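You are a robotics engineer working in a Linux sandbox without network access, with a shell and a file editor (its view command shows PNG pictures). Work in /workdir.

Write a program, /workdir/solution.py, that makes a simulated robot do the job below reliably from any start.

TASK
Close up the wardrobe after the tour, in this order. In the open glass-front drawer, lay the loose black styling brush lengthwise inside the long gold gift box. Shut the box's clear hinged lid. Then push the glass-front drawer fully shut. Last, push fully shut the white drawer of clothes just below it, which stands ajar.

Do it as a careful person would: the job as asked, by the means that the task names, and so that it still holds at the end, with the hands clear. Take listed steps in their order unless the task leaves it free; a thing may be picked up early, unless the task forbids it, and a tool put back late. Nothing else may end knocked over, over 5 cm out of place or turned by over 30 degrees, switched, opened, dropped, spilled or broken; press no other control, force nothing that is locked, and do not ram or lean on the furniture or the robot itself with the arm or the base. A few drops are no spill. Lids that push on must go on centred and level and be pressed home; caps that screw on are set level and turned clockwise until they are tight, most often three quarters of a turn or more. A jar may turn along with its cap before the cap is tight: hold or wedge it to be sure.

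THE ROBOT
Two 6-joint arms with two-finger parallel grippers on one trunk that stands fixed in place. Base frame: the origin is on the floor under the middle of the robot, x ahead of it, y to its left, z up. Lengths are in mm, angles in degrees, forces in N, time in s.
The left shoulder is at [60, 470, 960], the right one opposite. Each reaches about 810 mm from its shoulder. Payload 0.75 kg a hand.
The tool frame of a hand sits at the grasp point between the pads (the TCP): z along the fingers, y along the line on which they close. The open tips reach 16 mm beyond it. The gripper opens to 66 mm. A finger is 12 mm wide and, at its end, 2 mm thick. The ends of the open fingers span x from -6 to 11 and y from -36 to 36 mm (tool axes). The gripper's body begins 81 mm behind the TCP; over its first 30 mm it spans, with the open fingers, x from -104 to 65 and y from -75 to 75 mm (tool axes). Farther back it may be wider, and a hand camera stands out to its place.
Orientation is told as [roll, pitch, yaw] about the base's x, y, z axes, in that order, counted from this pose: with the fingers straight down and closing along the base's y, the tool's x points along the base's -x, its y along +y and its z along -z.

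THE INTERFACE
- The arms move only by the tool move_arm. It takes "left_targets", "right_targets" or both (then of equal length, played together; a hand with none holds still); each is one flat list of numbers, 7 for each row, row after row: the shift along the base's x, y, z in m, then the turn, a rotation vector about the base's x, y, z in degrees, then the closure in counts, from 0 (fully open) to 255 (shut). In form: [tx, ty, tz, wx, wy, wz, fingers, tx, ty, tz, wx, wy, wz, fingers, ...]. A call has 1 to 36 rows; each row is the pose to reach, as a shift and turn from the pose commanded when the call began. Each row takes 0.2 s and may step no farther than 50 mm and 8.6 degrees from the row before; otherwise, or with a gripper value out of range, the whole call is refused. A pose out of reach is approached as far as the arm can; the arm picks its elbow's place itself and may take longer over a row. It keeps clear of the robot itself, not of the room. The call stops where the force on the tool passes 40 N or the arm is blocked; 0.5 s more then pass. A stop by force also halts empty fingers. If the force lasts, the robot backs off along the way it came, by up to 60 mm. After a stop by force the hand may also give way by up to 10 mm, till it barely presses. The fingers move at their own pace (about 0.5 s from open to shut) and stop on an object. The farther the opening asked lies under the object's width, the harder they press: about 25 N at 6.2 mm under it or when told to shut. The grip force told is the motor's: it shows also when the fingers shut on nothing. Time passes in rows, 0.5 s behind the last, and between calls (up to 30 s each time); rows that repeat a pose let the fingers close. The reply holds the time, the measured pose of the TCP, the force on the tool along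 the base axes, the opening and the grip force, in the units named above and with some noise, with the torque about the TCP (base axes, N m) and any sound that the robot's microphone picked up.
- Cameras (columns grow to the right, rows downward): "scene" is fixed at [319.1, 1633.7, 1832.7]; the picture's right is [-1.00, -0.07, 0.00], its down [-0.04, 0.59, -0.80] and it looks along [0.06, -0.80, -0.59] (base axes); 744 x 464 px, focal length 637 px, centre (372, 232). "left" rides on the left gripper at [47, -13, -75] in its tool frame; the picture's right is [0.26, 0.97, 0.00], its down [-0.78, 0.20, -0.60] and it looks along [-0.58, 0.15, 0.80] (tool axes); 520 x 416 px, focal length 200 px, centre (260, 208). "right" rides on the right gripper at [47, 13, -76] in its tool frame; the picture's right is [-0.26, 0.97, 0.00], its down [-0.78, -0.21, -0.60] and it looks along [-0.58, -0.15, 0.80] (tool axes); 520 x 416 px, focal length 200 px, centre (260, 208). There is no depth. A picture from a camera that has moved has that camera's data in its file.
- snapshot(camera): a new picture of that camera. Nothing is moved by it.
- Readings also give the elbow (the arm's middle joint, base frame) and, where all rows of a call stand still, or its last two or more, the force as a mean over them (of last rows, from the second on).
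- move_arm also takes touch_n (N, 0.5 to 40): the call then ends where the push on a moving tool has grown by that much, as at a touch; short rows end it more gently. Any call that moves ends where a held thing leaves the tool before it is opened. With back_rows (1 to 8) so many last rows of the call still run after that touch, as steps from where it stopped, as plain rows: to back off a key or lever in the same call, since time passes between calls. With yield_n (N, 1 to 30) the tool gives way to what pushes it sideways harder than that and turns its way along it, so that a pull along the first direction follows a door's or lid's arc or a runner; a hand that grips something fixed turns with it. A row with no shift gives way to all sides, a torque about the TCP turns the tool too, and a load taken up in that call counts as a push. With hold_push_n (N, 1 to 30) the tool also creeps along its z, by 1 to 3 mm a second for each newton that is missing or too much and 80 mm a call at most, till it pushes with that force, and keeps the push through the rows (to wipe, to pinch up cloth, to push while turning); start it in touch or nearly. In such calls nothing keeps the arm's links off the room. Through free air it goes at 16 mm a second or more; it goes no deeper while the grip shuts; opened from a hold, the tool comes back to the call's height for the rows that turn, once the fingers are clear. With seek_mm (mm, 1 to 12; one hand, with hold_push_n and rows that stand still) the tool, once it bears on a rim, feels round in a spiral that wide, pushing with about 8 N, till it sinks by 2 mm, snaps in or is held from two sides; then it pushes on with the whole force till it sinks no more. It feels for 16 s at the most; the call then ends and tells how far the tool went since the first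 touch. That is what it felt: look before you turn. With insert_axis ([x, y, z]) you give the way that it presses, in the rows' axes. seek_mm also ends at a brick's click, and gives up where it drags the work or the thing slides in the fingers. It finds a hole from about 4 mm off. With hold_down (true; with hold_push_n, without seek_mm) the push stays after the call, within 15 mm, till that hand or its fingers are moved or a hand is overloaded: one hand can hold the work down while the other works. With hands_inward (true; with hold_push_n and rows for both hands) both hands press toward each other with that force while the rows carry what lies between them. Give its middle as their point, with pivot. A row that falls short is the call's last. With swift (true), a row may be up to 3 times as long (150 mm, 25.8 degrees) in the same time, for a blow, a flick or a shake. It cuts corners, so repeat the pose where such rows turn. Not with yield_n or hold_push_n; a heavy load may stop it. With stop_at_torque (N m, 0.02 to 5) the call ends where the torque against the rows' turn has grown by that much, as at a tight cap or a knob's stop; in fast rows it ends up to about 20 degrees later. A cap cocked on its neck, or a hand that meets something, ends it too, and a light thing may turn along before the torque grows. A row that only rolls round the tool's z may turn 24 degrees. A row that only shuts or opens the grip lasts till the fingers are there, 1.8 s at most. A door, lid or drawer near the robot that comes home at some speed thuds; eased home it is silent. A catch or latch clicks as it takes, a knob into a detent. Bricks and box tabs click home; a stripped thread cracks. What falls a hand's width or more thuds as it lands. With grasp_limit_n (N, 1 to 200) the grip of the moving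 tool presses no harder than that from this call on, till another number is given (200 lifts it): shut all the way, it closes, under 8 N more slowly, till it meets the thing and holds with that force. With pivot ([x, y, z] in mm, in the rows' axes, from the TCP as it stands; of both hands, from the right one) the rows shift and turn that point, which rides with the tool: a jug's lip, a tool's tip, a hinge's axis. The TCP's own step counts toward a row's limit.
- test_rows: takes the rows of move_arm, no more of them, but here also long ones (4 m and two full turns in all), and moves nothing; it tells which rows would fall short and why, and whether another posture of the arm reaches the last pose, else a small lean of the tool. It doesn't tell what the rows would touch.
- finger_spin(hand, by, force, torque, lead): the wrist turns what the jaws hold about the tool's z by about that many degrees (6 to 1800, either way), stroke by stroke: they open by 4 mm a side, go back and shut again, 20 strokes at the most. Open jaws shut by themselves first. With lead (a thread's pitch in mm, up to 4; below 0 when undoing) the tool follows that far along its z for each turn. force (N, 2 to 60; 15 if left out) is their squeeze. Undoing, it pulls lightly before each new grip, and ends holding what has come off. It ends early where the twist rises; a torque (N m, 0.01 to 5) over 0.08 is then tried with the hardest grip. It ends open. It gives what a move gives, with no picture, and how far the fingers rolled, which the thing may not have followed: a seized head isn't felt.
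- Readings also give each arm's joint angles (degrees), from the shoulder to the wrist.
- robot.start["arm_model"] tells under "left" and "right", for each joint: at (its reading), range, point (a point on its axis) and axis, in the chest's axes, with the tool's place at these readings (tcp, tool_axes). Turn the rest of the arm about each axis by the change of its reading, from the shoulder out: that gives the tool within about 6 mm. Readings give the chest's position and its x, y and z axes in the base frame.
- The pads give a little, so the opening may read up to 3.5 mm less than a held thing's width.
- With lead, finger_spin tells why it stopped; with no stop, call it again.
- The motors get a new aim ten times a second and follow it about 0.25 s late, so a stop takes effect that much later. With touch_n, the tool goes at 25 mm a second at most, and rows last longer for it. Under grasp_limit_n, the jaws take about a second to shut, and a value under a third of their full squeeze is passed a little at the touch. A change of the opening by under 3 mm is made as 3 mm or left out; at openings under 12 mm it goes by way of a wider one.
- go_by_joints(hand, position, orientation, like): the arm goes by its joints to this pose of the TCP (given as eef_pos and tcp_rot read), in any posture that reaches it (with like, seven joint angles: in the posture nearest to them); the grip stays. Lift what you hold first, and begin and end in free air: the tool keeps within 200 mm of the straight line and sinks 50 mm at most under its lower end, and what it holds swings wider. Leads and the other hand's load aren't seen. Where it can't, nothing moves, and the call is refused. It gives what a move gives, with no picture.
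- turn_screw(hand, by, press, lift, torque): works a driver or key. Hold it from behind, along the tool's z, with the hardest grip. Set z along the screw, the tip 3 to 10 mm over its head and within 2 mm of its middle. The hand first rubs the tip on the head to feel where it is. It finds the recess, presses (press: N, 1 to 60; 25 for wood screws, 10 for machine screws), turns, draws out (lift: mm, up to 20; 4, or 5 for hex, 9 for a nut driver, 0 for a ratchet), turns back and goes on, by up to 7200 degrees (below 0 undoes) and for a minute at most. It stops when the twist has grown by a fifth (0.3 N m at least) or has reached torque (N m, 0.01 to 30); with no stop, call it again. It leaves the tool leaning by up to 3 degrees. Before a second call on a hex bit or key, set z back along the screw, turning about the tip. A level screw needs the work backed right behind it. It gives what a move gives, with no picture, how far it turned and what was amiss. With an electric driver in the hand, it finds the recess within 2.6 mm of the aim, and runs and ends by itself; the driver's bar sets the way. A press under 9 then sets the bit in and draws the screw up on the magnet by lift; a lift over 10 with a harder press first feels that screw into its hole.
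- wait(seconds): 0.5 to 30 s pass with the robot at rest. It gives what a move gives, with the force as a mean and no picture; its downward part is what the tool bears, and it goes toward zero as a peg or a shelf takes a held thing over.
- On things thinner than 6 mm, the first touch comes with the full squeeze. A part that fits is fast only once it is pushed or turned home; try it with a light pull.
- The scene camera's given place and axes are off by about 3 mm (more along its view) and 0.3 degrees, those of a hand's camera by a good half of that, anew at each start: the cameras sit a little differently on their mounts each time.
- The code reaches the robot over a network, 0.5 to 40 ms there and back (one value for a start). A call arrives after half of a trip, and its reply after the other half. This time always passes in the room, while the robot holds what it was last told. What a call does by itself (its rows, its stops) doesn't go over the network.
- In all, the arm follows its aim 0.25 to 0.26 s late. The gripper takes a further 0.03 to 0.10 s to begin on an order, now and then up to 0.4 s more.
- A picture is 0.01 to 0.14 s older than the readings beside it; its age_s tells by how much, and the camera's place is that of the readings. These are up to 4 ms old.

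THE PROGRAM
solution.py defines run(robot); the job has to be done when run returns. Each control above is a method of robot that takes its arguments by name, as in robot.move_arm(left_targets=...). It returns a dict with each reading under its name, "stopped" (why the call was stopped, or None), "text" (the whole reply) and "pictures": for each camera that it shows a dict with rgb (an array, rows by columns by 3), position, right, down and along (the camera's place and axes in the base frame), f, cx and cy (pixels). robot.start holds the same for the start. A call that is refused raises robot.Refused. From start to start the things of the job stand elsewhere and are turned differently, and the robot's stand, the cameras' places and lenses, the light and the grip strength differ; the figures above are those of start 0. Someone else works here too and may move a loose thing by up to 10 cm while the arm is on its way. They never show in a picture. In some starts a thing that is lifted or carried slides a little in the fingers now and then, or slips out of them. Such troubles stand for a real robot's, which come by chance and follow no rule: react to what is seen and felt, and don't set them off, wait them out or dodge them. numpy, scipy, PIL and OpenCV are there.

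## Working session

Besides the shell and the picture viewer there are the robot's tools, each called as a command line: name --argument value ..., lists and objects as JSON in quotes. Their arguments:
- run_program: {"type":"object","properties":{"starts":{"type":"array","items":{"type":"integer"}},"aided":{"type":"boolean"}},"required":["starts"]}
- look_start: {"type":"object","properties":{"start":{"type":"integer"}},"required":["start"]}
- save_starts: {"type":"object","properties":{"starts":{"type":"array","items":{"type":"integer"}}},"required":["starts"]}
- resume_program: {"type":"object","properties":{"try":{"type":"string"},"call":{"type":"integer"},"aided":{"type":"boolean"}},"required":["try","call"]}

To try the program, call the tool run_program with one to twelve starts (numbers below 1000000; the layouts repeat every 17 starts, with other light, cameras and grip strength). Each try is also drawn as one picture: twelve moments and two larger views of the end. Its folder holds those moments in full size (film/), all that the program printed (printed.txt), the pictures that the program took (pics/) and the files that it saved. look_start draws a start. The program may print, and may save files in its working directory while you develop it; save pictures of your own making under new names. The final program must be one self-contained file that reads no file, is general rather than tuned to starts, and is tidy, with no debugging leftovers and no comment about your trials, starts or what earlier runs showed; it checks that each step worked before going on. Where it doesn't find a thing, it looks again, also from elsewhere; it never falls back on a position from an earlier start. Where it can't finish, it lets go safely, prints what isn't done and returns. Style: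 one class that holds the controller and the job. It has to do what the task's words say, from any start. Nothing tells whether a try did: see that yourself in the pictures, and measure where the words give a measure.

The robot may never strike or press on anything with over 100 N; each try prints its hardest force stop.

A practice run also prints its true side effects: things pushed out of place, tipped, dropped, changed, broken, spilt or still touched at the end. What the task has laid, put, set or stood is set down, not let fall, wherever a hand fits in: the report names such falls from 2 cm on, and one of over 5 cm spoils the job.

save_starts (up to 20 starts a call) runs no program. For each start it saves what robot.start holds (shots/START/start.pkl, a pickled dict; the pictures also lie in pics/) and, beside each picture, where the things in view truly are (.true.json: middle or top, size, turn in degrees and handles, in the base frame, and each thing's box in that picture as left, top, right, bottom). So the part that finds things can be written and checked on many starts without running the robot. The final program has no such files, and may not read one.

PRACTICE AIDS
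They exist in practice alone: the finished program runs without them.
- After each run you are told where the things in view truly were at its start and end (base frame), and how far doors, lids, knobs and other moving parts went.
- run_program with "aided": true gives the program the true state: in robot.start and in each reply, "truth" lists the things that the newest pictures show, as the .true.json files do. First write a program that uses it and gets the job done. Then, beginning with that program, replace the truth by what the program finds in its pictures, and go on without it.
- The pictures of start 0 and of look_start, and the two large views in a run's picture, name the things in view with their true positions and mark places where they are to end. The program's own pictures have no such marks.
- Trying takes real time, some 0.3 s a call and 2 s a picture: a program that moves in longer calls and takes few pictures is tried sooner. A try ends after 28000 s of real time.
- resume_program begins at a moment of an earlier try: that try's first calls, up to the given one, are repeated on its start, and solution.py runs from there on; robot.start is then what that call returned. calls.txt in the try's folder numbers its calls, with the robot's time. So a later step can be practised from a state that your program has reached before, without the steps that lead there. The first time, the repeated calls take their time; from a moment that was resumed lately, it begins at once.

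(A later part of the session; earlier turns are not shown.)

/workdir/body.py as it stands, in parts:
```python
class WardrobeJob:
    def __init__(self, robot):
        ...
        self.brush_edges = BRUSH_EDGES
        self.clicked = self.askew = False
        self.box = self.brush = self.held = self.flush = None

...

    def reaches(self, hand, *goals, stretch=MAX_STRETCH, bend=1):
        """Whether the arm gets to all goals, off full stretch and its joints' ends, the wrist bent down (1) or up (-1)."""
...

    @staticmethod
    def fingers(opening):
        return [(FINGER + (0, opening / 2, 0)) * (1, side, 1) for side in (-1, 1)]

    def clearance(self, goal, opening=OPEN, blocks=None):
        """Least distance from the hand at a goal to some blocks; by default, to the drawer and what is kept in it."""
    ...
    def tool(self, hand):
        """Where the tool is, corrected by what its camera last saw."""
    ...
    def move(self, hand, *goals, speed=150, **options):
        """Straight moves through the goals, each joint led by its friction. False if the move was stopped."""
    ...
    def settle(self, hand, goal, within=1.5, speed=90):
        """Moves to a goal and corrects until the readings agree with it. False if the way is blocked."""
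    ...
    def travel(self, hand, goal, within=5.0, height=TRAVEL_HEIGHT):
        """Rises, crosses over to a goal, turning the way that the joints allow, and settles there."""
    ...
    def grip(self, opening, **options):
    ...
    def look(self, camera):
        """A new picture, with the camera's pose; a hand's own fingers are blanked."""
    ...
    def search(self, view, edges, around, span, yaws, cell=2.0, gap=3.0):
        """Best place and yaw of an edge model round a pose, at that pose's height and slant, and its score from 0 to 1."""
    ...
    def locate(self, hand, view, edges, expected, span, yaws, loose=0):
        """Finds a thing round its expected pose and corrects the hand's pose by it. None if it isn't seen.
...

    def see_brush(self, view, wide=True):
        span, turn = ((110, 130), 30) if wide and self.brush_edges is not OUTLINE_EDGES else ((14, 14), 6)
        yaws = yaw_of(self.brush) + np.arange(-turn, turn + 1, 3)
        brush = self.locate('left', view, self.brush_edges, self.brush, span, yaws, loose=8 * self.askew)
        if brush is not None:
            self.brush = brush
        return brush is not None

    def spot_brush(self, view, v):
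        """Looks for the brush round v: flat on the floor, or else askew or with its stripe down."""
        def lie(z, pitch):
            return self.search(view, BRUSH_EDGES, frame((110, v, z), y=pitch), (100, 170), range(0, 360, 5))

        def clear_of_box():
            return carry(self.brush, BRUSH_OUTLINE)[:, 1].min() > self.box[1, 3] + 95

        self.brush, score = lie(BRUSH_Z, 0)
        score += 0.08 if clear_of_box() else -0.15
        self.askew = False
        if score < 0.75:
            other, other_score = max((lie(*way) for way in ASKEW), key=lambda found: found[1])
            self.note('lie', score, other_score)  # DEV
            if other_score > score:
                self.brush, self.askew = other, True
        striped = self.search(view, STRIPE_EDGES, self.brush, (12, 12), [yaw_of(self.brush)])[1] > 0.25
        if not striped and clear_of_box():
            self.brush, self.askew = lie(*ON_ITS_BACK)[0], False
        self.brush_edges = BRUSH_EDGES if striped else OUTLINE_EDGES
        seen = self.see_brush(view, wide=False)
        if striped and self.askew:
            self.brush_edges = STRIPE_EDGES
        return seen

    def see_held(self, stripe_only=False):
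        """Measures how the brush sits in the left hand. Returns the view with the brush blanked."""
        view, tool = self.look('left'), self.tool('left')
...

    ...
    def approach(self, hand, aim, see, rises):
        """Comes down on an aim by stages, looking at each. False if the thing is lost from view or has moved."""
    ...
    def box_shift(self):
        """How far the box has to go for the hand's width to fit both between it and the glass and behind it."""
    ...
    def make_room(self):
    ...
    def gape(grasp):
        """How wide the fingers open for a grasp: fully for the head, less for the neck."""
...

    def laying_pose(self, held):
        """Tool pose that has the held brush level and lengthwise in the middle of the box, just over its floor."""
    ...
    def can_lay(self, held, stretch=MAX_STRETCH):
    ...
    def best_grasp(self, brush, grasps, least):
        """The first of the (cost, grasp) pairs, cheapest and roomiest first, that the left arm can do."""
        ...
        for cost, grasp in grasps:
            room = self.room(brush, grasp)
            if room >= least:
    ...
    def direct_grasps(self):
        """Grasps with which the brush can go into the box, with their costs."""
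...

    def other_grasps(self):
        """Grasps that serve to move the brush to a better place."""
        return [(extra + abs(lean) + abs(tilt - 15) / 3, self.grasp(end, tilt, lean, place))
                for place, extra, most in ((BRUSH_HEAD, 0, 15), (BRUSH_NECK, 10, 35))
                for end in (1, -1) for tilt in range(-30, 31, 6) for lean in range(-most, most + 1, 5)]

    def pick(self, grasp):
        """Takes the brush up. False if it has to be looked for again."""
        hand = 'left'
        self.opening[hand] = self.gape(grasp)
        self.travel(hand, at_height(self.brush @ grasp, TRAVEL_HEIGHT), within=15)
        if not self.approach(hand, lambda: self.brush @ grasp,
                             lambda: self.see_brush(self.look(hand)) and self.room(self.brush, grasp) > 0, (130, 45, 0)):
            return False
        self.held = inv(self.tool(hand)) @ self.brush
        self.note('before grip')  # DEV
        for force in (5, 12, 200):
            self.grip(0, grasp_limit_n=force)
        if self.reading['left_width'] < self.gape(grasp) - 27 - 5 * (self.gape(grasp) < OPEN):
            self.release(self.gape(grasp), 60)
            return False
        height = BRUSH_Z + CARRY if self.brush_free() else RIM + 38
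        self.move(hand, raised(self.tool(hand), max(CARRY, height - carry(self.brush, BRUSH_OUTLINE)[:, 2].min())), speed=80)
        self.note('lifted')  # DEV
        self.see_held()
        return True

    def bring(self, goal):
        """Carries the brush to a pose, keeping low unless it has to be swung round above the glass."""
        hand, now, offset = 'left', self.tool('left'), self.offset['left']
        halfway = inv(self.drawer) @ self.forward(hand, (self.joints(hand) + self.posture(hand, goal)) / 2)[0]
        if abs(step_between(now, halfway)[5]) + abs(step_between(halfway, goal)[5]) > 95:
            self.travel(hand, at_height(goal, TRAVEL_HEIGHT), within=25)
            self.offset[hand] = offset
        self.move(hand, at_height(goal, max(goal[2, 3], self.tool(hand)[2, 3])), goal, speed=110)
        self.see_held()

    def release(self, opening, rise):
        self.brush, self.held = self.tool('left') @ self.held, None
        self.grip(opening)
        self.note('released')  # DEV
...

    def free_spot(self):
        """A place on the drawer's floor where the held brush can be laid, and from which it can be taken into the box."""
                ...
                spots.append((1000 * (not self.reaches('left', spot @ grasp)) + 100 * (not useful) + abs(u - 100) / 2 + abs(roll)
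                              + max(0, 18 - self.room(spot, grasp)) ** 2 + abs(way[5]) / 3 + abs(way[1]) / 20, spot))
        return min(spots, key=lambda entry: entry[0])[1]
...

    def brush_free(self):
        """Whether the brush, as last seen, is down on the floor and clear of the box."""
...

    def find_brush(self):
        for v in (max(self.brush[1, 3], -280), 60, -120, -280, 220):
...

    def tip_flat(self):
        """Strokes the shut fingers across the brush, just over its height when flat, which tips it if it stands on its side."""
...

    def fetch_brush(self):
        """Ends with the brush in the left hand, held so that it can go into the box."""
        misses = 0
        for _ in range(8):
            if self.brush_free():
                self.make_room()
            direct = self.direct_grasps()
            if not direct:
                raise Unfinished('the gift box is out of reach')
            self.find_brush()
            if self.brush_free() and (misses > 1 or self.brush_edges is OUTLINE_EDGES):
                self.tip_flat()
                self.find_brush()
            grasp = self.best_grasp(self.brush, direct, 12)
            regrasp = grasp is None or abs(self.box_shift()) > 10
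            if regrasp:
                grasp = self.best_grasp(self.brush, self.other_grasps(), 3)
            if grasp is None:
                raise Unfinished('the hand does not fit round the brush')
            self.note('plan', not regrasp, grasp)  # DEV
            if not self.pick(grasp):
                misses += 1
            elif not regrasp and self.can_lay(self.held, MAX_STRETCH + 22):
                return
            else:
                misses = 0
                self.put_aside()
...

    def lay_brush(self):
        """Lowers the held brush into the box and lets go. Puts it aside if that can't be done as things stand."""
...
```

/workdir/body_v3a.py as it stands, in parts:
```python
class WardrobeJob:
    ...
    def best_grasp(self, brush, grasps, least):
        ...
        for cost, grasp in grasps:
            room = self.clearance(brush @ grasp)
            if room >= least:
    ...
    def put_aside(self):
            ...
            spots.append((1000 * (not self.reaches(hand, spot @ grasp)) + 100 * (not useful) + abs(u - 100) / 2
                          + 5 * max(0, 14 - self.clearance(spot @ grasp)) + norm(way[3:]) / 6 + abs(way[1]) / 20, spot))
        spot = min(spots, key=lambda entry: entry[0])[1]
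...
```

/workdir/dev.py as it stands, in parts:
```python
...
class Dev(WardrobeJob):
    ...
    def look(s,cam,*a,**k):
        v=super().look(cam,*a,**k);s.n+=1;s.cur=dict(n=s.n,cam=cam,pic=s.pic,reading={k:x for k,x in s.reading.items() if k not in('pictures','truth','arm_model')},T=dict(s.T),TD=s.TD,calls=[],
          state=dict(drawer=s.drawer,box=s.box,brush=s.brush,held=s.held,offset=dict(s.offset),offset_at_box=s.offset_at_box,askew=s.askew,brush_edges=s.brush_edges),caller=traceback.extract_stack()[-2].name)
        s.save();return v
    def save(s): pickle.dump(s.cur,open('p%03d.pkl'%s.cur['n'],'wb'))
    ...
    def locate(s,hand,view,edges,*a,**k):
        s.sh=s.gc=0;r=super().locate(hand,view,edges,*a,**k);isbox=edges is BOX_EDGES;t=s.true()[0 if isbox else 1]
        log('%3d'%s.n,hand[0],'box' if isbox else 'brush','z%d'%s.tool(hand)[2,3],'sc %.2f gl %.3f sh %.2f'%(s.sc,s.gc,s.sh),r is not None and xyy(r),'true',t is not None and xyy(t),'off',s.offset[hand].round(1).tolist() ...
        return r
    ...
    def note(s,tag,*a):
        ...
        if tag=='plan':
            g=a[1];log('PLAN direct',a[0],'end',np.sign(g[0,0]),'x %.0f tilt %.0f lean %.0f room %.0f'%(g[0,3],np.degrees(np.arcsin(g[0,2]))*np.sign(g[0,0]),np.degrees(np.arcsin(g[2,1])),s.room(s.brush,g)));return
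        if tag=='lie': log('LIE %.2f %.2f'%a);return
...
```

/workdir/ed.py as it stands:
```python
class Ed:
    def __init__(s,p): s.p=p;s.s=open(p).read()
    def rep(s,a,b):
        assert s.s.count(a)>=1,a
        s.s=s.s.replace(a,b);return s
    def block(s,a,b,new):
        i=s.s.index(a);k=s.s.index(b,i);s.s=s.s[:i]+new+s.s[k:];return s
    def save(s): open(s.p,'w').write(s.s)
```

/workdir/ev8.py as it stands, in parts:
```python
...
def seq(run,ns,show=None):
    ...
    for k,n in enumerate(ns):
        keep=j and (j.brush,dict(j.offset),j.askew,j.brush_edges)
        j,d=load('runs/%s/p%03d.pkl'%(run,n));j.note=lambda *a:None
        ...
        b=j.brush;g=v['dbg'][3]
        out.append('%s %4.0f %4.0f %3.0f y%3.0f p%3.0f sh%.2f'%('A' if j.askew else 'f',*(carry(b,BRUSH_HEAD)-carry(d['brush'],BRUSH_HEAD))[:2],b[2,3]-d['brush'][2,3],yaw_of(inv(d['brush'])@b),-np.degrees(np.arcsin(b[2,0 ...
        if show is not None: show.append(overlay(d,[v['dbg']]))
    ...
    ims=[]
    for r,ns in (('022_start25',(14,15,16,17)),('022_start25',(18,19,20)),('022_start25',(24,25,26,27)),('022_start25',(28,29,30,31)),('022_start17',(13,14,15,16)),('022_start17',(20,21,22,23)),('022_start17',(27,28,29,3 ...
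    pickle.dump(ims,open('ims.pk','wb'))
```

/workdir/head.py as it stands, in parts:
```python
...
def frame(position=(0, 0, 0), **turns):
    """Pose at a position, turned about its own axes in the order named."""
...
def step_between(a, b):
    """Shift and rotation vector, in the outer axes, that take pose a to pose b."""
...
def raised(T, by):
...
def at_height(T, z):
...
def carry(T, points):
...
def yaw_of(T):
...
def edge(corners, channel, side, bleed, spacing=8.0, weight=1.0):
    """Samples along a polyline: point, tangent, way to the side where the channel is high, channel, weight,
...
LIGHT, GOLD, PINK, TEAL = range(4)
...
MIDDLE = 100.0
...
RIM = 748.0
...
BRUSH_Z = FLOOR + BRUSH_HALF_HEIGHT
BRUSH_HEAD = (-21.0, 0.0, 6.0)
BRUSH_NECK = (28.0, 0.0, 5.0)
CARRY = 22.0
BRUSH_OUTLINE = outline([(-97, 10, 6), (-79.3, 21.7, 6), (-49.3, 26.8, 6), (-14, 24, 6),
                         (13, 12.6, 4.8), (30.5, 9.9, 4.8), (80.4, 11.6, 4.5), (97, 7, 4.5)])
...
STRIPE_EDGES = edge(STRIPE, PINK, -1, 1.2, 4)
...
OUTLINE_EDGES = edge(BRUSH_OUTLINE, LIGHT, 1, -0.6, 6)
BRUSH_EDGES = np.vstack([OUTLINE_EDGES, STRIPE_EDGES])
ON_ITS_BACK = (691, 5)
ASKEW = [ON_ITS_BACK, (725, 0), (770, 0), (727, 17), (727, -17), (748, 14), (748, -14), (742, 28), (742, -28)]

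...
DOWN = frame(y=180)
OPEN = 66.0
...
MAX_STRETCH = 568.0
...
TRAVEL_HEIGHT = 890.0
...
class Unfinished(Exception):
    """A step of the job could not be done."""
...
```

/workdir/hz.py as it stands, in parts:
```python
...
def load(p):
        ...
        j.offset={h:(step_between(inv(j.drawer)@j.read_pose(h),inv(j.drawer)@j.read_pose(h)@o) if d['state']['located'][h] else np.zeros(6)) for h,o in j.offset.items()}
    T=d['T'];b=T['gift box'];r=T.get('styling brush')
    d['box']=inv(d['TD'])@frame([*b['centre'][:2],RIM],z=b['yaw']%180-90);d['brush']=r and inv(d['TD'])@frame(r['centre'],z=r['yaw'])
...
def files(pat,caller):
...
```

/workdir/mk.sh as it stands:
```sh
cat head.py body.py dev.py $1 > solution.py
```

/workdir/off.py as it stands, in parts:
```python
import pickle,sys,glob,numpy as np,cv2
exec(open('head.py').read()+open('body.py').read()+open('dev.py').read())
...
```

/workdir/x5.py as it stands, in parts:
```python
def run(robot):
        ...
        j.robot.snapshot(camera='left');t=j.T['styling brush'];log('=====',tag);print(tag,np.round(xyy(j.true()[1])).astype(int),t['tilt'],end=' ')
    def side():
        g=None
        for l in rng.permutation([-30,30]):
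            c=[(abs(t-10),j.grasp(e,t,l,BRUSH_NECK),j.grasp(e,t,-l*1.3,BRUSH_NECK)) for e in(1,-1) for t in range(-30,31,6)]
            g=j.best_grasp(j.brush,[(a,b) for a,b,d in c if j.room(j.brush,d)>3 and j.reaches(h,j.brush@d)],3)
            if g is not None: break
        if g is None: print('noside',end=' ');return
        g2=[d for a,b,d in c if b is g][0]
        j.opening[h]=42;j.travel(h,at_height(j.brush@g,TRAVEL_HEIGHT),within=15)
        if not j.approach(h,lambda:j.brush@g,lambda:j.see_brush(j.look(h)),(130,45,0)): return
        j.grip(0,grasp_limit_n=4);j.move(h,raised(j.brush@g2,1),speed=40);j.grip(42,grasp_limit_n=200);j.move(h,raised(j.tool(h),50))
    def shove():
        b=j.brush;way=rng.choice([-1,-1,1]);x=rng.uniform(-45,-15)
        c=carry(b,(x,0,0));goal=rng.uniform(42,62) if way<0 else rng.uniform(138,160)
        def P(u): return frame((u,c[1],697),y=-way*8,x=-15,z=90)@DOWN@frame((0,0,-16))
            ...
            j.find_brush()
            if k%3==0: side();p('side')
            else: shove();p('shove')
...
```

View /workdir/v.png

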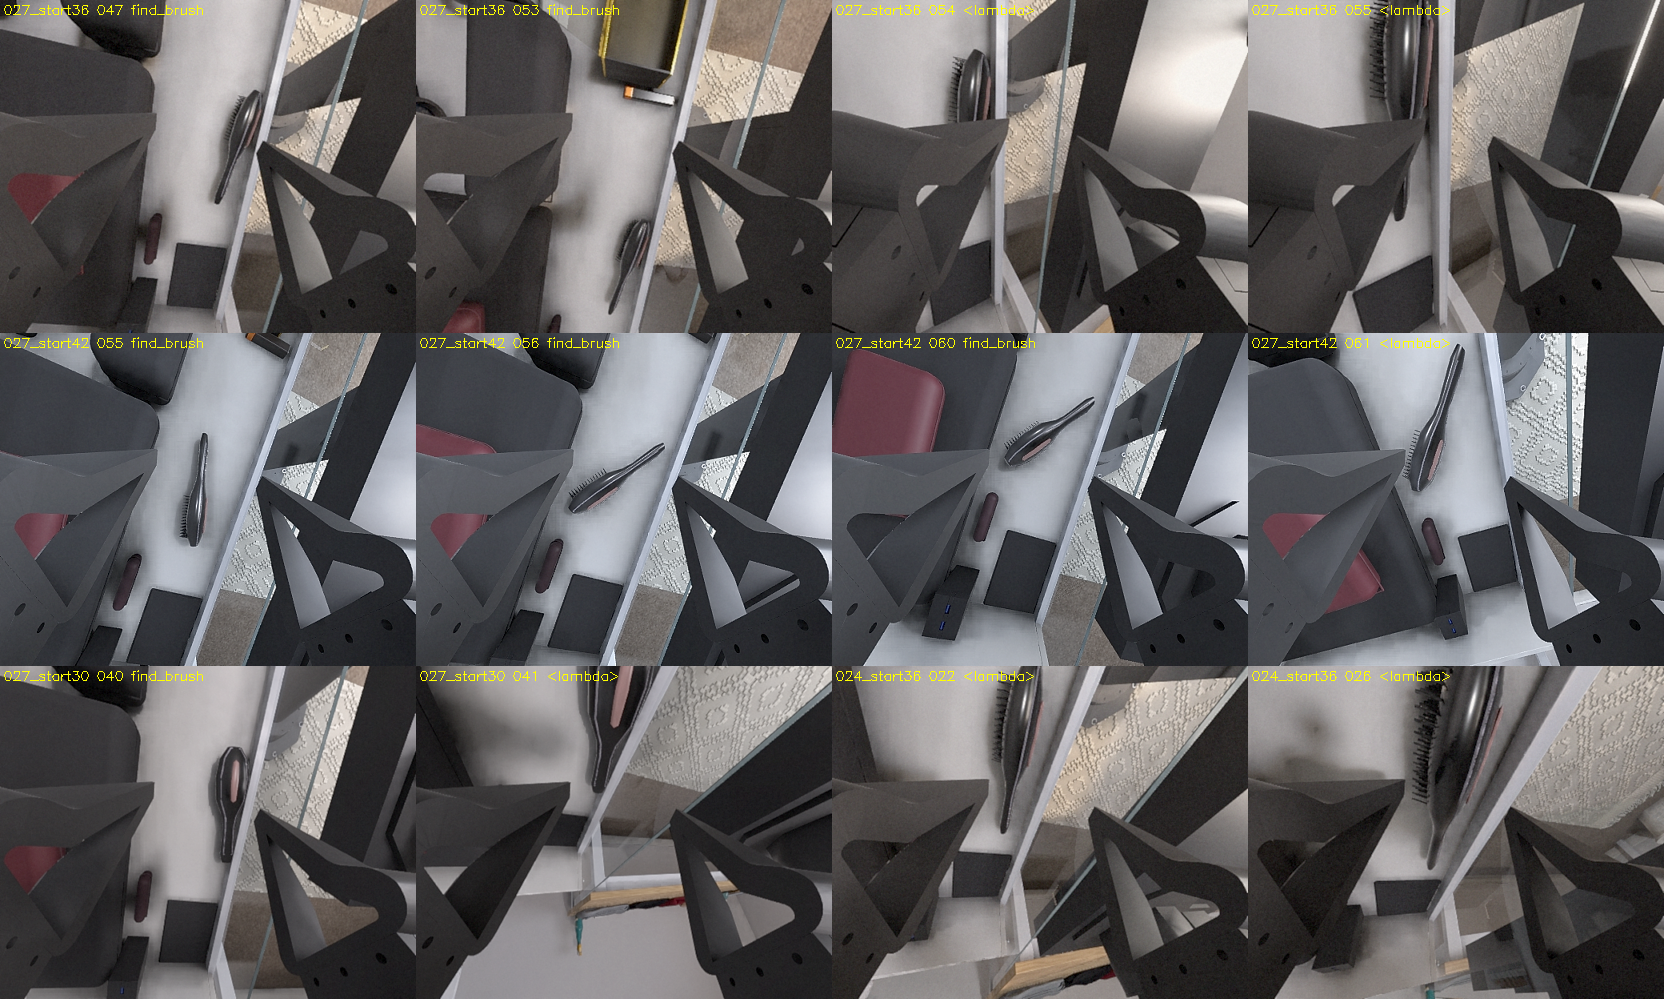

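```bash
cd /workdir && cat > ev9.py <<'E'
from hz import *
import sys
NARROW=edge(BRUSH_OUTLINE*(1,0.66,1),LIGHT,1,-0.6,6)
k=0
for pat in ('013_start32','022*','024_start36','027*'):
  for p in files(pat,('find_brush',)):
    j,d=load(p);t=d['T']['styling brush']['tilt']
    k+=1
    if t<5 and k%4: continue
    view=j.look('left');v=j.tool('left')[1,3];out=[]
    if abs(d['brush'][1,3]-v)>150: continue
    for e,z,pitch in ((BRUSH_EDGES,705,0),(OUTLINE_EDGES,691,5),(NARROW,705,0)):
        b,s=j.search(view,e,frame((110,v,z),y=pitch),(100,170),range(0,360,5))
        st=[j.search(view,STRIPE_EDGES,b,(r,r),[yaw_of(b)])[1] for r in (12,6)]
        out.append('%.2f st %.2f %.2f e%3d %4d'%(s,*st,norm((b-d['brush'])[:2,3]),yaw_of(inv(b)@d['brush'])))
    print(d['name'],'t%3d'%t,' | '.join(out))
E
python ev9.py
```

```text
022_17_013 t 20 0.57 st 0.79 0.78 e 10    0 | 0.63 st 0.36 0.18 e188 -160 | 0.69 st 0.36 0.36 e210 -170
022_17_020 t 23 0.49 st 0.78 0.78 e 14    0 | 0.60 st 0.11 0.06 e107    0 | 0.67 st 0.33 0.29 e186  169
022_17_027 t  1 0.73 st 0.77 0.77 e  7   -6 | 0.80 st 0.79 0.76 e 12   -1 | 0.74 st 0.52 -0.02 e  6    3
022_25_014 t 19 0.68 st 0.98 0.95 e 10    8 | 0.70 st 0.99 0.84 e 11    8 | 0.76 st 0.31 0.21 e165 -171
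022_25_018 t 19 0.64 st 0.93 0.93 e  8    3 | 0.65 st 0.97 0.93 e  8    8 | 0.73 st 0.23 0.11 e158 -171
022_25_021 t 19 0.64 st 0.97 0.97 e  9    8 | 0.64 st 0.98 0.90 e  7    8 | 0.74 st 0.21 0.21 e155 -171
022_25_024 t 19 0.64 st 0.97 0.97 e  9    8 | 0.65 st 0.98 0.87 e  7    8 | 0.75 st 0.25 0.23 e155 -171
022_25_028 t 19 0.67 st 0.98 0.98 e 10    8 | 0.66 st 0.96 0.88 e  7    8 | 0.76 st 0.22 0.22 e157 -171
022_25_032 t 19 0.65 st 0.94 0.94 e  8    3 | 0.65 st 0.99 0.88 e  6    8 | 0.73 st 0.27 0.26 e163 -176
022_25_035 t 19 0.64 st 0.97 0.97 e  8    8 | 0.65 st 0.98 0.89 e  7    8 | 0.75 st 0.25 0.21 e155 -171
022_25_038 t 19 0.66 st 0.98 0.98 e  8    8 | 0.67 st 0.98 0.88 e  7    8 | 0.75 st 0.20 0.19 e157 -171
022_27_017 t  0 0.87 st 0.94 0.94 e  7    4 | 0.75 st 0.91 0.91 e  6    4 | 0.56 st 0.94 0.93 e 12    4
024_36_013 t  0 0.93 st 0.96 0.96 e  5   -2 | 0.80 st 0.89 0.89 e 11   -2 | 0.58 st 0.96 0.96 e 12   -2
024_36_021 t 67 0.41 st 0.23 0.05 e 12    0 | 0.68 st 0.05 0.05 e  2   -5 | 0.64 st 0.72 -0.06 e 15    0
024_36_024 t 67 0.43 st 0.07 0.05 e 14    0 | 0.69 st 0.06 0.01 e  3   -5 | 0.62 st 0.05 0.04 e  1   -5
024_36_027 t 67 0.43 st 0.21 0.01 e 11    0 | 0.69 st 0.06 0.02 e  2   -5 | 0.64 st 0.67 -0.01 e 13    0
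024_36_030 t 67 0.43 st 0.09 0.09 e 13    0 | 0.69 st 0.07 0.05 e  2   -5 | 0.65 st 0.68 -0.06 e 13    0
024_36_033 t 67 0.42 st 0.03 0.01 e 13    0 | 0.69 st 0.03 0.03 e  2   -5 | 0.63 st 0.67 -0.03 e 13    0
024_36_036 t 67 0.42 st 0.06 0.06 e 12    0 | 0.68 st 0.04 0.03 e  2   -5 | 0.64 st 0.64 -0.02 e 14    0
024_36_039 t 67 0.42 st 0.08 0.05 e 12    0 | 0.70 st 0.05 0.05 e  2   -5 | 0.65 st 0.70 -0.04 e 13    0
024_36_042 t 67 0.43 st 0.05 0.04 e 11    0 | 0.70 st 0.04 0.03 e  2   -5 | 0.65 st 0.71 -0.02 e 14    0
027_30_015 t  0 0.70 st 0.89 0.89 e 27   -4 | 0.72 st 0.83 0.83 e 29   -5 | 0.62 st 0.06 0.06 e 32  175
027_30_033 t  0 0.86 st 0.91 0.91 e 26    0 | 0.76 st 0.85 0.85 e 29    0 | 0.64 st 0.04 0.02 e 29  174
027_30_044 t  0 0.70 st 0.84 0.84 e 27   -1 | 0.58 st 0.37 0.29 e 24   -7 | 0.65 st 0.07 0.07 e 23 -171
027_30_050 t  0 0.72 st 0.83 0.83 e 29   -1 | 0.59 st 0.39 0.31 e 23   -7 | 0.66 st 0.10 0.09 e 23 -171
027_30_056 t  0 0.72 st 0.86 0.86 e 29   -1 | 0.60 st 0.33 0.25 e 30   -1 | 0.64 st 0.08 0.07 e 23 -171
027_36_007 t  0 0.73 st 0.92 0.92 e  4    1 | 0.63 st 0.88 0.88 e  8   -3 | 0.60 st 0.61 0.03 e 15  -13
027_36_023 t  0 0.85 st 0.89 0.89 e  4    0 | 0.71 st 0.85 0.85 e  9   -5 | 0.57 st 0.08 0.05 e  5  174
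027_36_042 t  0 0.92 st 0.93 0.93 e  8   -3 | 0.80 st 0.92 0.92 e 12   -3 | 0.56 st 0.80 0.53 e  9    1
027_36_047 t 58 0.43 st 0.77 -0.04 e 14    1 | 0.64 st 0.67 0.18 e 20    1 | 0.57 st 0.05 0.05 e  2   -8
027_36_049 t 58 0.39 st 0.68 -0.01 e 12    1 | 0.59 st 0.60 0.05 e 18    1 | 0.55 st 0.05 0.05 e  1   -8
027_36_051 t 58 0.39 st 0.67 0.67 e 94  171 | 0.53 st 0.35 0.00 e 12   -3 | 0.59 st 0.04 0.04 e  2   -8
027_36_052 t 58 0.38 st 0.49 -0.02 e 13    1 | 0.57 st 0.46 0.07 e 20    1 | 0.57 st 0.05 0.04 e  5   -8
027_36_056 t 58 0.43 st 0.76 0.02 e 17    1 | 0.65 st 0.67 0.10 e 22    1 | 0.56 st 0.07 0.06 e  5   -8
027_36_057 t 58 0.39 st 0.58 -0.03 e 13    1 | 0.56 st 0.51 -0.04 e 18    1 | 0.58 st 0.06 0.05 e  0   -8
027_36_061 t 58 0.46 st 0.80 0.80 e104  171 | 0.64 st 0.72 0.08 e 26    1 | 0.54 st 0.83 -0.09 e 14   -3
027_36_062 t 58 0.38 st 0.53 -0.03 e 13    1 | 0.54 st 0.43 0.12 e 19    1 | 0.57 st 0.05 0.05 e  2   -8
027_36_065 t 58 0.37 st 0.52 -0.01 e 11    1 | 0.53 st 0.06 0.05 e  6   -3 | 0.58 st 0.06 0.06 e  0   -8
027_36_067 t 58 0.42 st 0.69 0.69 e 20    1 | 0.54 st 0.37 0.02 e 13   -3 | 0.59 st 0.06 0.06 e  4   -8
027_36_068 t 58 0.38 st 0.56 -0.00 e 13    1 | 0.58 st 0.47 0.19 e 19    1 | 0.55 st 0.04 0.04 e  2   -8
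027_36_072 t 58 0.41 st 0.73 -0.03 e 13    1 | 0.64 st 0.67 0.03 e 21    1 | 0.56 st 0.05 0.05 e  2   -8
027_36_073 t 58 0.38 st 0.54 -0.00 e 12    1 | 0.56 st 0.46 0.09 e 19    1 | 0.56 st 0.08 0.07 e  4   -8
027_42_007 t  0 0.82 st 0.96 0.96 e 22    3 | 0.72 st 0.90 0.90 e 23    8 | 0.55 st 0.35 0.02 e 32   13
027_42_021 t  0 0.82 st 0.96 0.96 e 18    6 | 0.81 st 0.97 0.97 e 17    6 | 0.54 st 0.70 0.04 e 30   11
027_42_035 t  0 0.87 st 0.99 0.99 e 19    4 | 0.77 st 0.98 0.98 e 19    4 | 0.58 st 0.14 0.02 e 26   14
027_42_049 t  0 0.77 st 0.97 0.97 e 24    4 | 0.59 st 0.94 0.94 e 23    4 | 0.55 st 0.12 -0.01 e 33   14
027_42_055 t 67 0.44 st 0.04 0.02 e 26    8 | 0.65 st 0.04 0.04 e 27    8 | 0.75 st 0.04 0.04 e 23    8
027_42_056 t 58 0.44 st 0.72 0.72 e 23    0 | 0.60 st 0.85 -0.01 e 23   10 | 0.84 st 0.72 -0.01 e 21   10
027_42_057 t 58 0.37 st 0.65 0.65 e 19    0 | 0.57 st 0.78 0.52 e 31    5 | 0.78 st 0.61 -0.00 e 22   10
027_42_060 t 58 0.46 st 0.79 0.79 e 35    0 | 0.72 st 0.98 0.70 e 31    5 | 0.71 st 0.90 0.01 e 27   10
027_42_062 t 58 0.44 st 0.72 0.72 e 24    0 | 0.62 st 0.91 0.73 e 23    5 | 0.83 st 0.75 -0.00 e 19   10
027_42_063 t 58 0.36 st 0.62 0.62 e 22    0 | 0.60 st 0.75 0.55 e 31    5 | 0.79 st 0.61 -0.01 e 22   10
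027_42_069 t 58 0.36 st 0.62 0.62 e 20    0 | 0.56 st 0.63 -0.01 e 33   10 | 0.78 st 0.61 -0.00 e 23   10
027_42_072 t 58 0.45 st 0.79 0.79 e 35    0 | 0.71 st 0.97 0.75 e 31    5 | 0.71 st 0.88 0.01 e 27   10
027_42_074 t 58 0.43 st 0.71 0.71 e 22    0 | 0.62 st 0.78 0.01 e 23   10 | 0.80 st 0.76 0.01 e 19   10
027_42_075 t 58 0.37 st 0.62 0.62 e 21    0 | 0.58 st 0.66 -0.02 e 30   10 | 0.77 st 0.59 -0.01 e 22   10
027_42_078 t 58 0.45 st 0.80 0.80 e 34    0 | 0.71 st 0.98 0.84 e 31    5 | 0.70 st 0.87 0.03 e 27   10
027_42_080 t 58 0.45 st 0.73 0.73 e 23    0 | 0.62 st 0.79 0.00 e 23   10 | 0.80 st 0.77 0.01 e 19   10
027_42_081 t 58 0.36 st 0.63 0.63 e 22    0 | 0.56 st 0.69 -0.01 e 32   10 | 0.77 st 0.67 -0.00 e 19   10
```

```bash
cd /workdir && grep -h LIE runs/022*/log.txt | tr '\n' ' '; python - <<'E'
from ed import Ed
e=Ed('body.py')
e.block("    def see_brush(self, view","    def see_held(",'''    def see_brush(self, view, wide=True):
        span, turn = ((110, 130), 30) if wide and not self.tumbled else ((16, 16), 9)
        yaws = yaw_of(self.brush) + np.arange(-turn, turn + 1, 3)
        if self.tumbled:
            self.brush_edges = max(TUMBLED_EDGES, key=lambda edges: self.search(view, edges, self.brush, span, yaws)[1])
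        brush = self.locate('left', view, self.brush_edges, self.brush, span, yaws, loose=8 * self.askew + self.tumbled)
        if brush is not None:
            self.brush = brush
        return brush is not None

    def spot_brush(self, view, v):
        """Looks for the brush round v: flat on the floor, or else askew on something or tumbled over."""
        def lie(z, pitch):
            return self.search(view, BRUSH_EDGES, frame((110, v, z), y=pitch), (100, 170), range(0, 360, 5))

        def at_box(pose):
            return carry(pose, BRUSH_OUTLINE)[:, 1].min() < self.box[1, 3] + 95

        self.brush, score = lie(BRUSH_Z, 0)
        self.askew, self.tumbled = False, score < 0.56
        if score < 0.67 or at_box(self.brush):
            other, other_score = max((lie(*way) for way in ASKEW), key=lambda found: found[1])
            self.note('lie', score, other_score)  # DEV
            if at_box(self.brush) or other_score > score + (0.12 if at_box(other) else 0.2):
                self.brush, self.askew = other, True
                self.tumbled = self.search(view, STRIPE_EDGES, other, (12, 12), [yaw_of(other)])[1] < 0.25
        if self.tumbled and not self.askew:
            self.brush = self.brush @ ON_ITS_BACK
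        self.brush_edges = BRUSH_EDGES
        seen = self.see_brush(view, wide=False)
        if self.askew and not self.tumbled:
            self.brush_edges = STRIPE_EDGES
        return seen

''')
e.rep("self.clicked = self.askew = False","self.clicked = self.askew = self.tumbled = False")
e.block("    @staticmethod\n    def gape(","    def laying_pose(","")
e.rep("room = self.room(brush, grasp)","room = self.clearance(brush @ grasp)")
e.rep("self.room(spot, grasp)","self.clearance(spot @ grasp)")
e.block("    def other_grasps(self):","    def bring(",'''    def other_grasps(self):
        """Grasps that serve to move the brush to a better place."""
        return [(abs(lean) + abs(tilt - 15) / 3, self.grasp(end, tilt, lean))
                for end in (1, -1) for tilt in range(-30, 31, 6) for lean in range(-15, 16, 5)]

    def reach_for(self, grasp, opening, rises):
        """Brings the left hand to a pose on the brush. False if the brush is not found there."""
        def see():
            return self.see_brush(self.look('left')) and self.clearance(self.brush @ grasp, opening) > 0

        self.opening['left'] = opening
        self.travel('left', at_height(self.brush @ grasp, TRAVEL_HEIGHT), within=15)
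        return self.approach('left', lambda: self.brush @ grasp, see, rises)

    def pick(self, grasp):
        """Takes the brush up, gripping by degrees so that it doesn't roll. False if it has to be looked for again."""
        hand = 'left'
        if not self.reach_for(grasp, OPEN, (130, 45, 0)):
            return False
        self.held = inv(self.tool(hand)) @ self.brush
        self.note('before grip')  # DEV
        for force in (6, 200):
            self.grip(0, grasp_limit_n=force)
        height = BRUSH_Z + CARRY if self.brush_free() else RIM + 38
        self.move(hand, raised(self.tool(hand), max(CARRY, height - carry(self.brush, BRUSH_OUTLINE)[:, 2].min())), speed=80)
        self.note('lifted')  # DEV
        self.see_held()
        return True

    def push_clear(self):
        """Pushes the brush toward the middle of the drawer with the shut fingers, when no grasp fits where it lies."""
        way = np.sign((MIDDLE - carry(self.brush, BRUSH_HEAD)[0]) * self.brush[0, 1])
        push, back, plans = frame((0, 45 * way, 0)), frame((0, 25 * way, 0)), []
        for (x, y), end, tilt, lean in itertools.product(PUSH_PLACES, (1, -1), range(-12, 25, 12), range(-35, 36, 5)):
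            grasp = self.grasp(end, tilt, lean, (x, -y * way, -6)) @ frame((0, 0, -9))
            room = min(self.clearance(self.brush @ shift @ grasp, 0) for shift in (np.eye(4), push))
            cost = x / 3 + abs(lean) + abs(tilt - 12) / 2 + 5 * max(0, 18 - room) + 25 * ((self.brush @ grasp)[1, 0] > 0)
            plans.append((cost, room, grasp))
        for _, room, grasp in sorted(plans, key=lambda plan: plan[0]):
            if room > 1 and self.reaches('left', self.brush @ push @ grasp, at_height(self.brush @ grasp, TRAVEL_HEIGHT)):
                break
        else:
            raise Unfinished('the hand does not fit round the brush')
        self.note('plan', 'push', grasp, 0)  # DEV
        if not (self.reach_for(grasp, 0, (130, 45)) and self.settle('left', self.brush @ grasp, speed=40)):
            return False
        self.move('left', self.brush @ push @ grasp, speed=30)
        self.note('pushed')  # DEV
        self.move('left', self.brush @ back @ grasp, raised(self.brush @ back @ grasp, 60), speed=60)
        return True

''')
e.block("    def free_spot(self):","    def brush_free(",'''    def free_spot(self, rolled):
        """A place on the drawer's floor where the held brush can be laid, and from which it can be taken into the box."""
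        grasp, direct, spots = inv(self.held), self.direct_grasps(), []
        for u, v, yaw in itertools.product((75, 92, 100, 108, 116, 128), (-20, 20, 60, 100), (-90, 90)):
            level = frame((u, v, BRUSH_Z), z=yaw) @ (ON_ITS_BACK if self.tumbled else np.eye(4))
            useful = all(self.best_grasp(frame((off, 0, 0)) @ level, direct, 12) is not None for off in (-4, 4))
            for roll in range(-30, 31, 10):
                spot = raised(level @ frame(x=roll), abs(roll) / 6)
                way = step_between(self.tool('left'), spot @ grasp)
                cost = (1000 * (not self.reaches('left', spot @ grasp)) + 100 * (not useful and not rolled)
                        + max(0, 18 - self.clearance(spot @ grasp)) ** 2 + (roll - rolled) ** 2 / 10
                        + abs(u - MIDDLE) / 2 + abs(way[5]) / 3 + abs(way[1]) / 20)
                spots.append((cost, spot))
        return min(spots, key=lambda entry: entry[0])[1]

    def put_aside(self, rolled=0):
        spot = self.free_spot(rolled)
        self.bring(raised(spot @ inv(self.held), CARRY))
        self.settle('left', raised(spot @ inv(self.held), 3), within=3, speed=50)
        self.release(OPEN, 90)

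''')
e.block("    def tip_flat(self):","    def lay_brush(",'''    def fetch_brush(self):
        """Ends with the brush in the left hand, held so that it can go into the box."""
        misses, rolls = 0, itertools.cycle((30, -30))
        for _ in range(12):
            if misses % 2 == 0:
                if self.brush_free():
                    self.make_room()
                self.find_brush()
            grasp = self.best_grasp(self.brush, self.direct_grasps(), 12)
            regrasp = grasp is None or abs(self.box_shift()) > 10
            if regrasp:
                grasp = self.best_grasp(self.brush, self.other_grasps(), 9 if self.brush_free() else 3)
            if grasp is not None: self.note('plan', not regrasp, grasp, OPEN)  # DEV
            done = self.push_clear() if grasp is None else self.pick(grasp)
            misses = 0 if done else misses + 1
            if self.held is None:
                continue
            if self.reading['left_width'] < EDGEWISE:
                self.put_aside(next(rolls))
            elif regrasp or not self.can_lay(self.held, MAX_STRETCH + 22):
                self.put_aside()
            else:
                return
        raise Unfinished('the brush could not be picked up')

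''')
e.save()
h=Ed('head.py')
h.rep("BRUSH_NECK = (28.0, 0.0, 5.0)\n","PUSH_PLACES = [(-28, 39), (-2, 32), (22, 25)]\nEDGEWISE = 41.0\n")
h.rep("ON_ITS_BACK = (691, 5)\nASKEW = [ON_ITS_BACK, ","ON_ITS_BACK = frame((0, 0, -13), y=5)\nTUMBLED_EDGES = [OUTLINE_EDGES, edge(carry(inv(ON_ITS_BACK), BRUSH_OUTLINE * (1, 0.66, 1)), LIGHT, 1, -0.6, 6)]\nASKEW = [")
h.save()
d=Ed('dev.py');d.rep("s.room(s.brush,g)","s.clearance(s.brush@g,a[2])").rep("if s.askew and r is not None","if (s.askew or s.tumbled) and r is not None").rep("askew=s.askew,","askew=s.askew,tumbled=s.tumbled,").save()
x=Ed('ev8.py');x.rep("j.askew,j.brush_edges","j.askew,j.tumbled,j.brush_edges").rep("'A' if j.askew else 'f'","('A' if j.askew else 'f')+('T%d'%(j.brush_edges is not OUTLINE_EDGES) if j.tumbled else '')").rep("('013_start32',(17,))","('024_start36',(21,22,23)),('024_start36',(24,25,26)),('027_start36',(47,)),('027_start36',(53,54,55)),('027_start42',(55,)),('027_start42',(56,)),('027_start42',(60,61))").rep("('022_start25',(18,19,20)),('022_start25',(24,25,26,27)),('022_start25',(28,29,30,31)),","").save()
E
sh mk.sh; python ev8.py; cat t3.py
```

```text
LIE [65, 60, 54, 45, 52, 74, 50, 68, 65, 68] stripe 0.94 LIE [57, 51, 46, 37, 49, 67, 44, 52, 59, 63] stripe 0.92 LIE [72, 64, 63, 47, 62, 74, 55, 67, 59, 73] stripe 0.97 LIE [71, 63, 63, 47, 61, 73, 55, 64, 58, 71] stripe 0.97 LIE [72, 62, 63, 46, 61, 72, 55, 65, 57, 69] stripe 0.96 LIE [74, 63, 66, 46, 62, 71, 57, 66, 58, 72] stripe 0.98 LIE [72, 63, 63, 46, 61, 74, 55, 66, 59, 71] stripe 0.96 LIE [72, 64, 63, 46, 62, 73, 54, 65, 59, 70] stripe 0.97 LIE [73, 63, 64, 46, 64, 74, 56, 67, 58, 71] stripe 0.97 start25 14 t19 A   -1   12  -0 y -3 p-15 sh0.86 | A   -1   12   1 y -4 p-17 sh1.00 | A   -2   10  -3 y -4 p-18 sh1.00 | A   -4    8  -6 y -4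 p-15 sh0.97 [10. 11. -3.  3. -1.  5.]
start17 13 t20 A   -7   11  -4 y  0 p-17 sh0.82 | A   -9    9   1 y -0 p-19 sh1.00 | A   -8    9   3 y -0 p-24 sh1.00 | A   -7    8   3 y -0 p-24 sh1.00 [-5.  7. -6.  2.  0. -2.]
start17 20 t23 A   -7    9  -7 y  0 p-22 sh0.74 | A   -9    9  -2 y  1 p-22 sh1.00 | A   -8    9   2 y  1 p-26 sh1.00 | A   -8    9   3 y  1 p-27 sh1.00 [-4.  7. -6.  2.  1. -0.]
start17 27 t1 f   -5    7  -1 y  4 p -0 sh0.74 | f   -3    9  -1 y  1 p -0 sh0.84 | f   -3    9  -1 y  1 p -0 sh0.87 | f   -3    8  -1 y  1 p -0 sh0.86 [-5.  0. -2. -0.  1.  0.]
start27 31 t3 f   -2   10   1 y -2 p -0 sh0.91 | f   -2    9   1 y -4 p -0 sh0.92 | f    1    1   1 y -4 p -0 sh0.85 | f    1    0   1 y -4 p -0 sh0.70 [ 0. 13. -3.  5. -2. -0.]
start32 14 t174 fT0   15   -7  -9 y  3 p  5 sh0.94 | fT0   10   -3  -9 y  4 p  5 sh0.82 | fT0   10   -3  -9 y  4 p  5 sh0.64 [ 2. -1. -5.  1. -1.  1.]
start36 21 t67 fT0    3  -10 -16 y  3 p  5 sh0.63 | fT1    2  -10 -16 y  1 p  5 sh0.65 | fT1    2  -10 -16 y  2 p  5 sh0.45 [-1. -4. -1. -2.  0. -1.]
start36 24 t67 fT0    4  -13 -16 y  2 p  5 sh0.63 | fT1   -2  -13 -16 y  0 p  5 sh0.68 | FAIL [-2. -5. -1. -2.  0. -1.]
start36 47 t58 fT0   -6  -14 -18 y -1 p  5 sh0.70 [ 1. -0. -1. -0. -1. -1.]
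start36 53 t58 fT0  -25  -42 -18 y-179 p  5 sh0.51 | fT0  -19  -46 -19 y176 p  5 sh0.45 | fT0  -18  -46 -18 y176 p  5 sh0.47 [-5. 10. -4.  1.  0. -3.]
start42 55 t67 fT1    1   25 -16 y -7 p  5 sh0.67 [-3.  1.  4.  0.  1.  2.]
start42 56 t58 fT1   -3   21 -18 y -4 p  5 sh0.79 [-1.  1.  5.  0.  1.  3.]
start42 60 t58 fT0  -21   16 -19 y -6 p  5 sh0.51 | fT1  -15   14 -19 y -8 p  5 sh0.84 [-7. -0. -1. -0.  3.  0.]
from off import *
import time
for n in map(int,sys.argv[1:]):
    j=job(n);j.survey('scene');j.box[0,3]=95;yaw=yaw_of(j.brush);u0,v0=j.brush[:2,3]
    dg=j.direct_grasps();og=j.other_grasps();print('layout',n,xyy(j.brush));t0=time.time();c=0
    for v in (v0-90,v0,v0+90):
        row=[]
        for u in range(42,170,12):
            b=frame((u,v,705),z=yaw);o=carry(b,BRUSH_OUTLINE)
            if o[:,0].min()<14 or o[:,0].max()>190: row.append('       .');continue
            g=j.best_grasp(b,dg,12);k='D';c+=1
            if g is None: g=j.best_grasp(b,og,8);k='h'
            if g is None: row.append('    NONE');continue
            if g[0,3]>0:k='n'
            row.append('%s%+3.0f/%2.0f'%(k,np.degrees(np.arcsin(g[2,1])),j.room(b,g))+' ')
        print('%4d'%v,' '.join(r.rjust(8) for r in row))
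    print((time.time()-t0)/c)
```

```bash
cd /workdir && python - <<'E'
from ed import Ed
e=Ed('body.py')
e.rep("if at_box(self.brush) or other_score > score + (0.12 if at_box(other) else 0.2):","if other_score - score > (-0.15 if at_box(self.brush) else 0.1 if at_box(other) else 0.2):").save()
x=Ed('x5.py')
x.block("    def side():","    try:",'''    def side():
        best=[]
        for e,l,r,u in itertools.product((1,-1),(-15,15),(-60,60),(70,80,90)):
            g=j.grasp(e,10,l);s=frame((u,j.brush[1,3],BRUSH_Z+7),z=90*np.sign(yaw_of(j.brush)))@frame(x=r)
            if (s@g)[1,0]<0 and j.reaches(h,j.brush@g,s@g): best.append((min(j.clearance(j.brush@g),j.clearance(s@g)),g,s))
        if not best or max(b[0] for b in best)<0: print('noside',end=' ');return
        _,g,s=max(best,key=lambda b:b[0])
        if j.pick(g): j.move(h,raised(s@g,20),speed=50);j.settle(h,s@g,speed=40,within=3);j.release(OPEN,70)
    def shove():
        b=j.brush;way=rng.choice([-1,-1,1]);x=rng.uniform(-35,-10)
        c=carry(b,(x,0,0));goal=rng.uniform(36,56) if way<0 else rng.uniform(145,165)
        def P(u): return frame((u,c[1],697),y=8 if way<0 else 20,x=-15,z=90)@DOWN@frame((0,0,-16))
        j.opening[h]=0;j.travel(h,raised(P(c[0]-way*42),50));j.settle(h,P(c[0]-way*42),speed=40);j.settle(h,P(goal-way*32),speed=40);j.move(h,P(goal-way*45),raised(P(goal-way*45),60))
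''').rep("if k%3==0: side();p('side')","if k in(3,5):\n                with contextlib.suppress(Slipped): side()\n                p('side')").save()
E
sh mk.sh x5.py; python -c "import solution"
```

```text
(no output)
```

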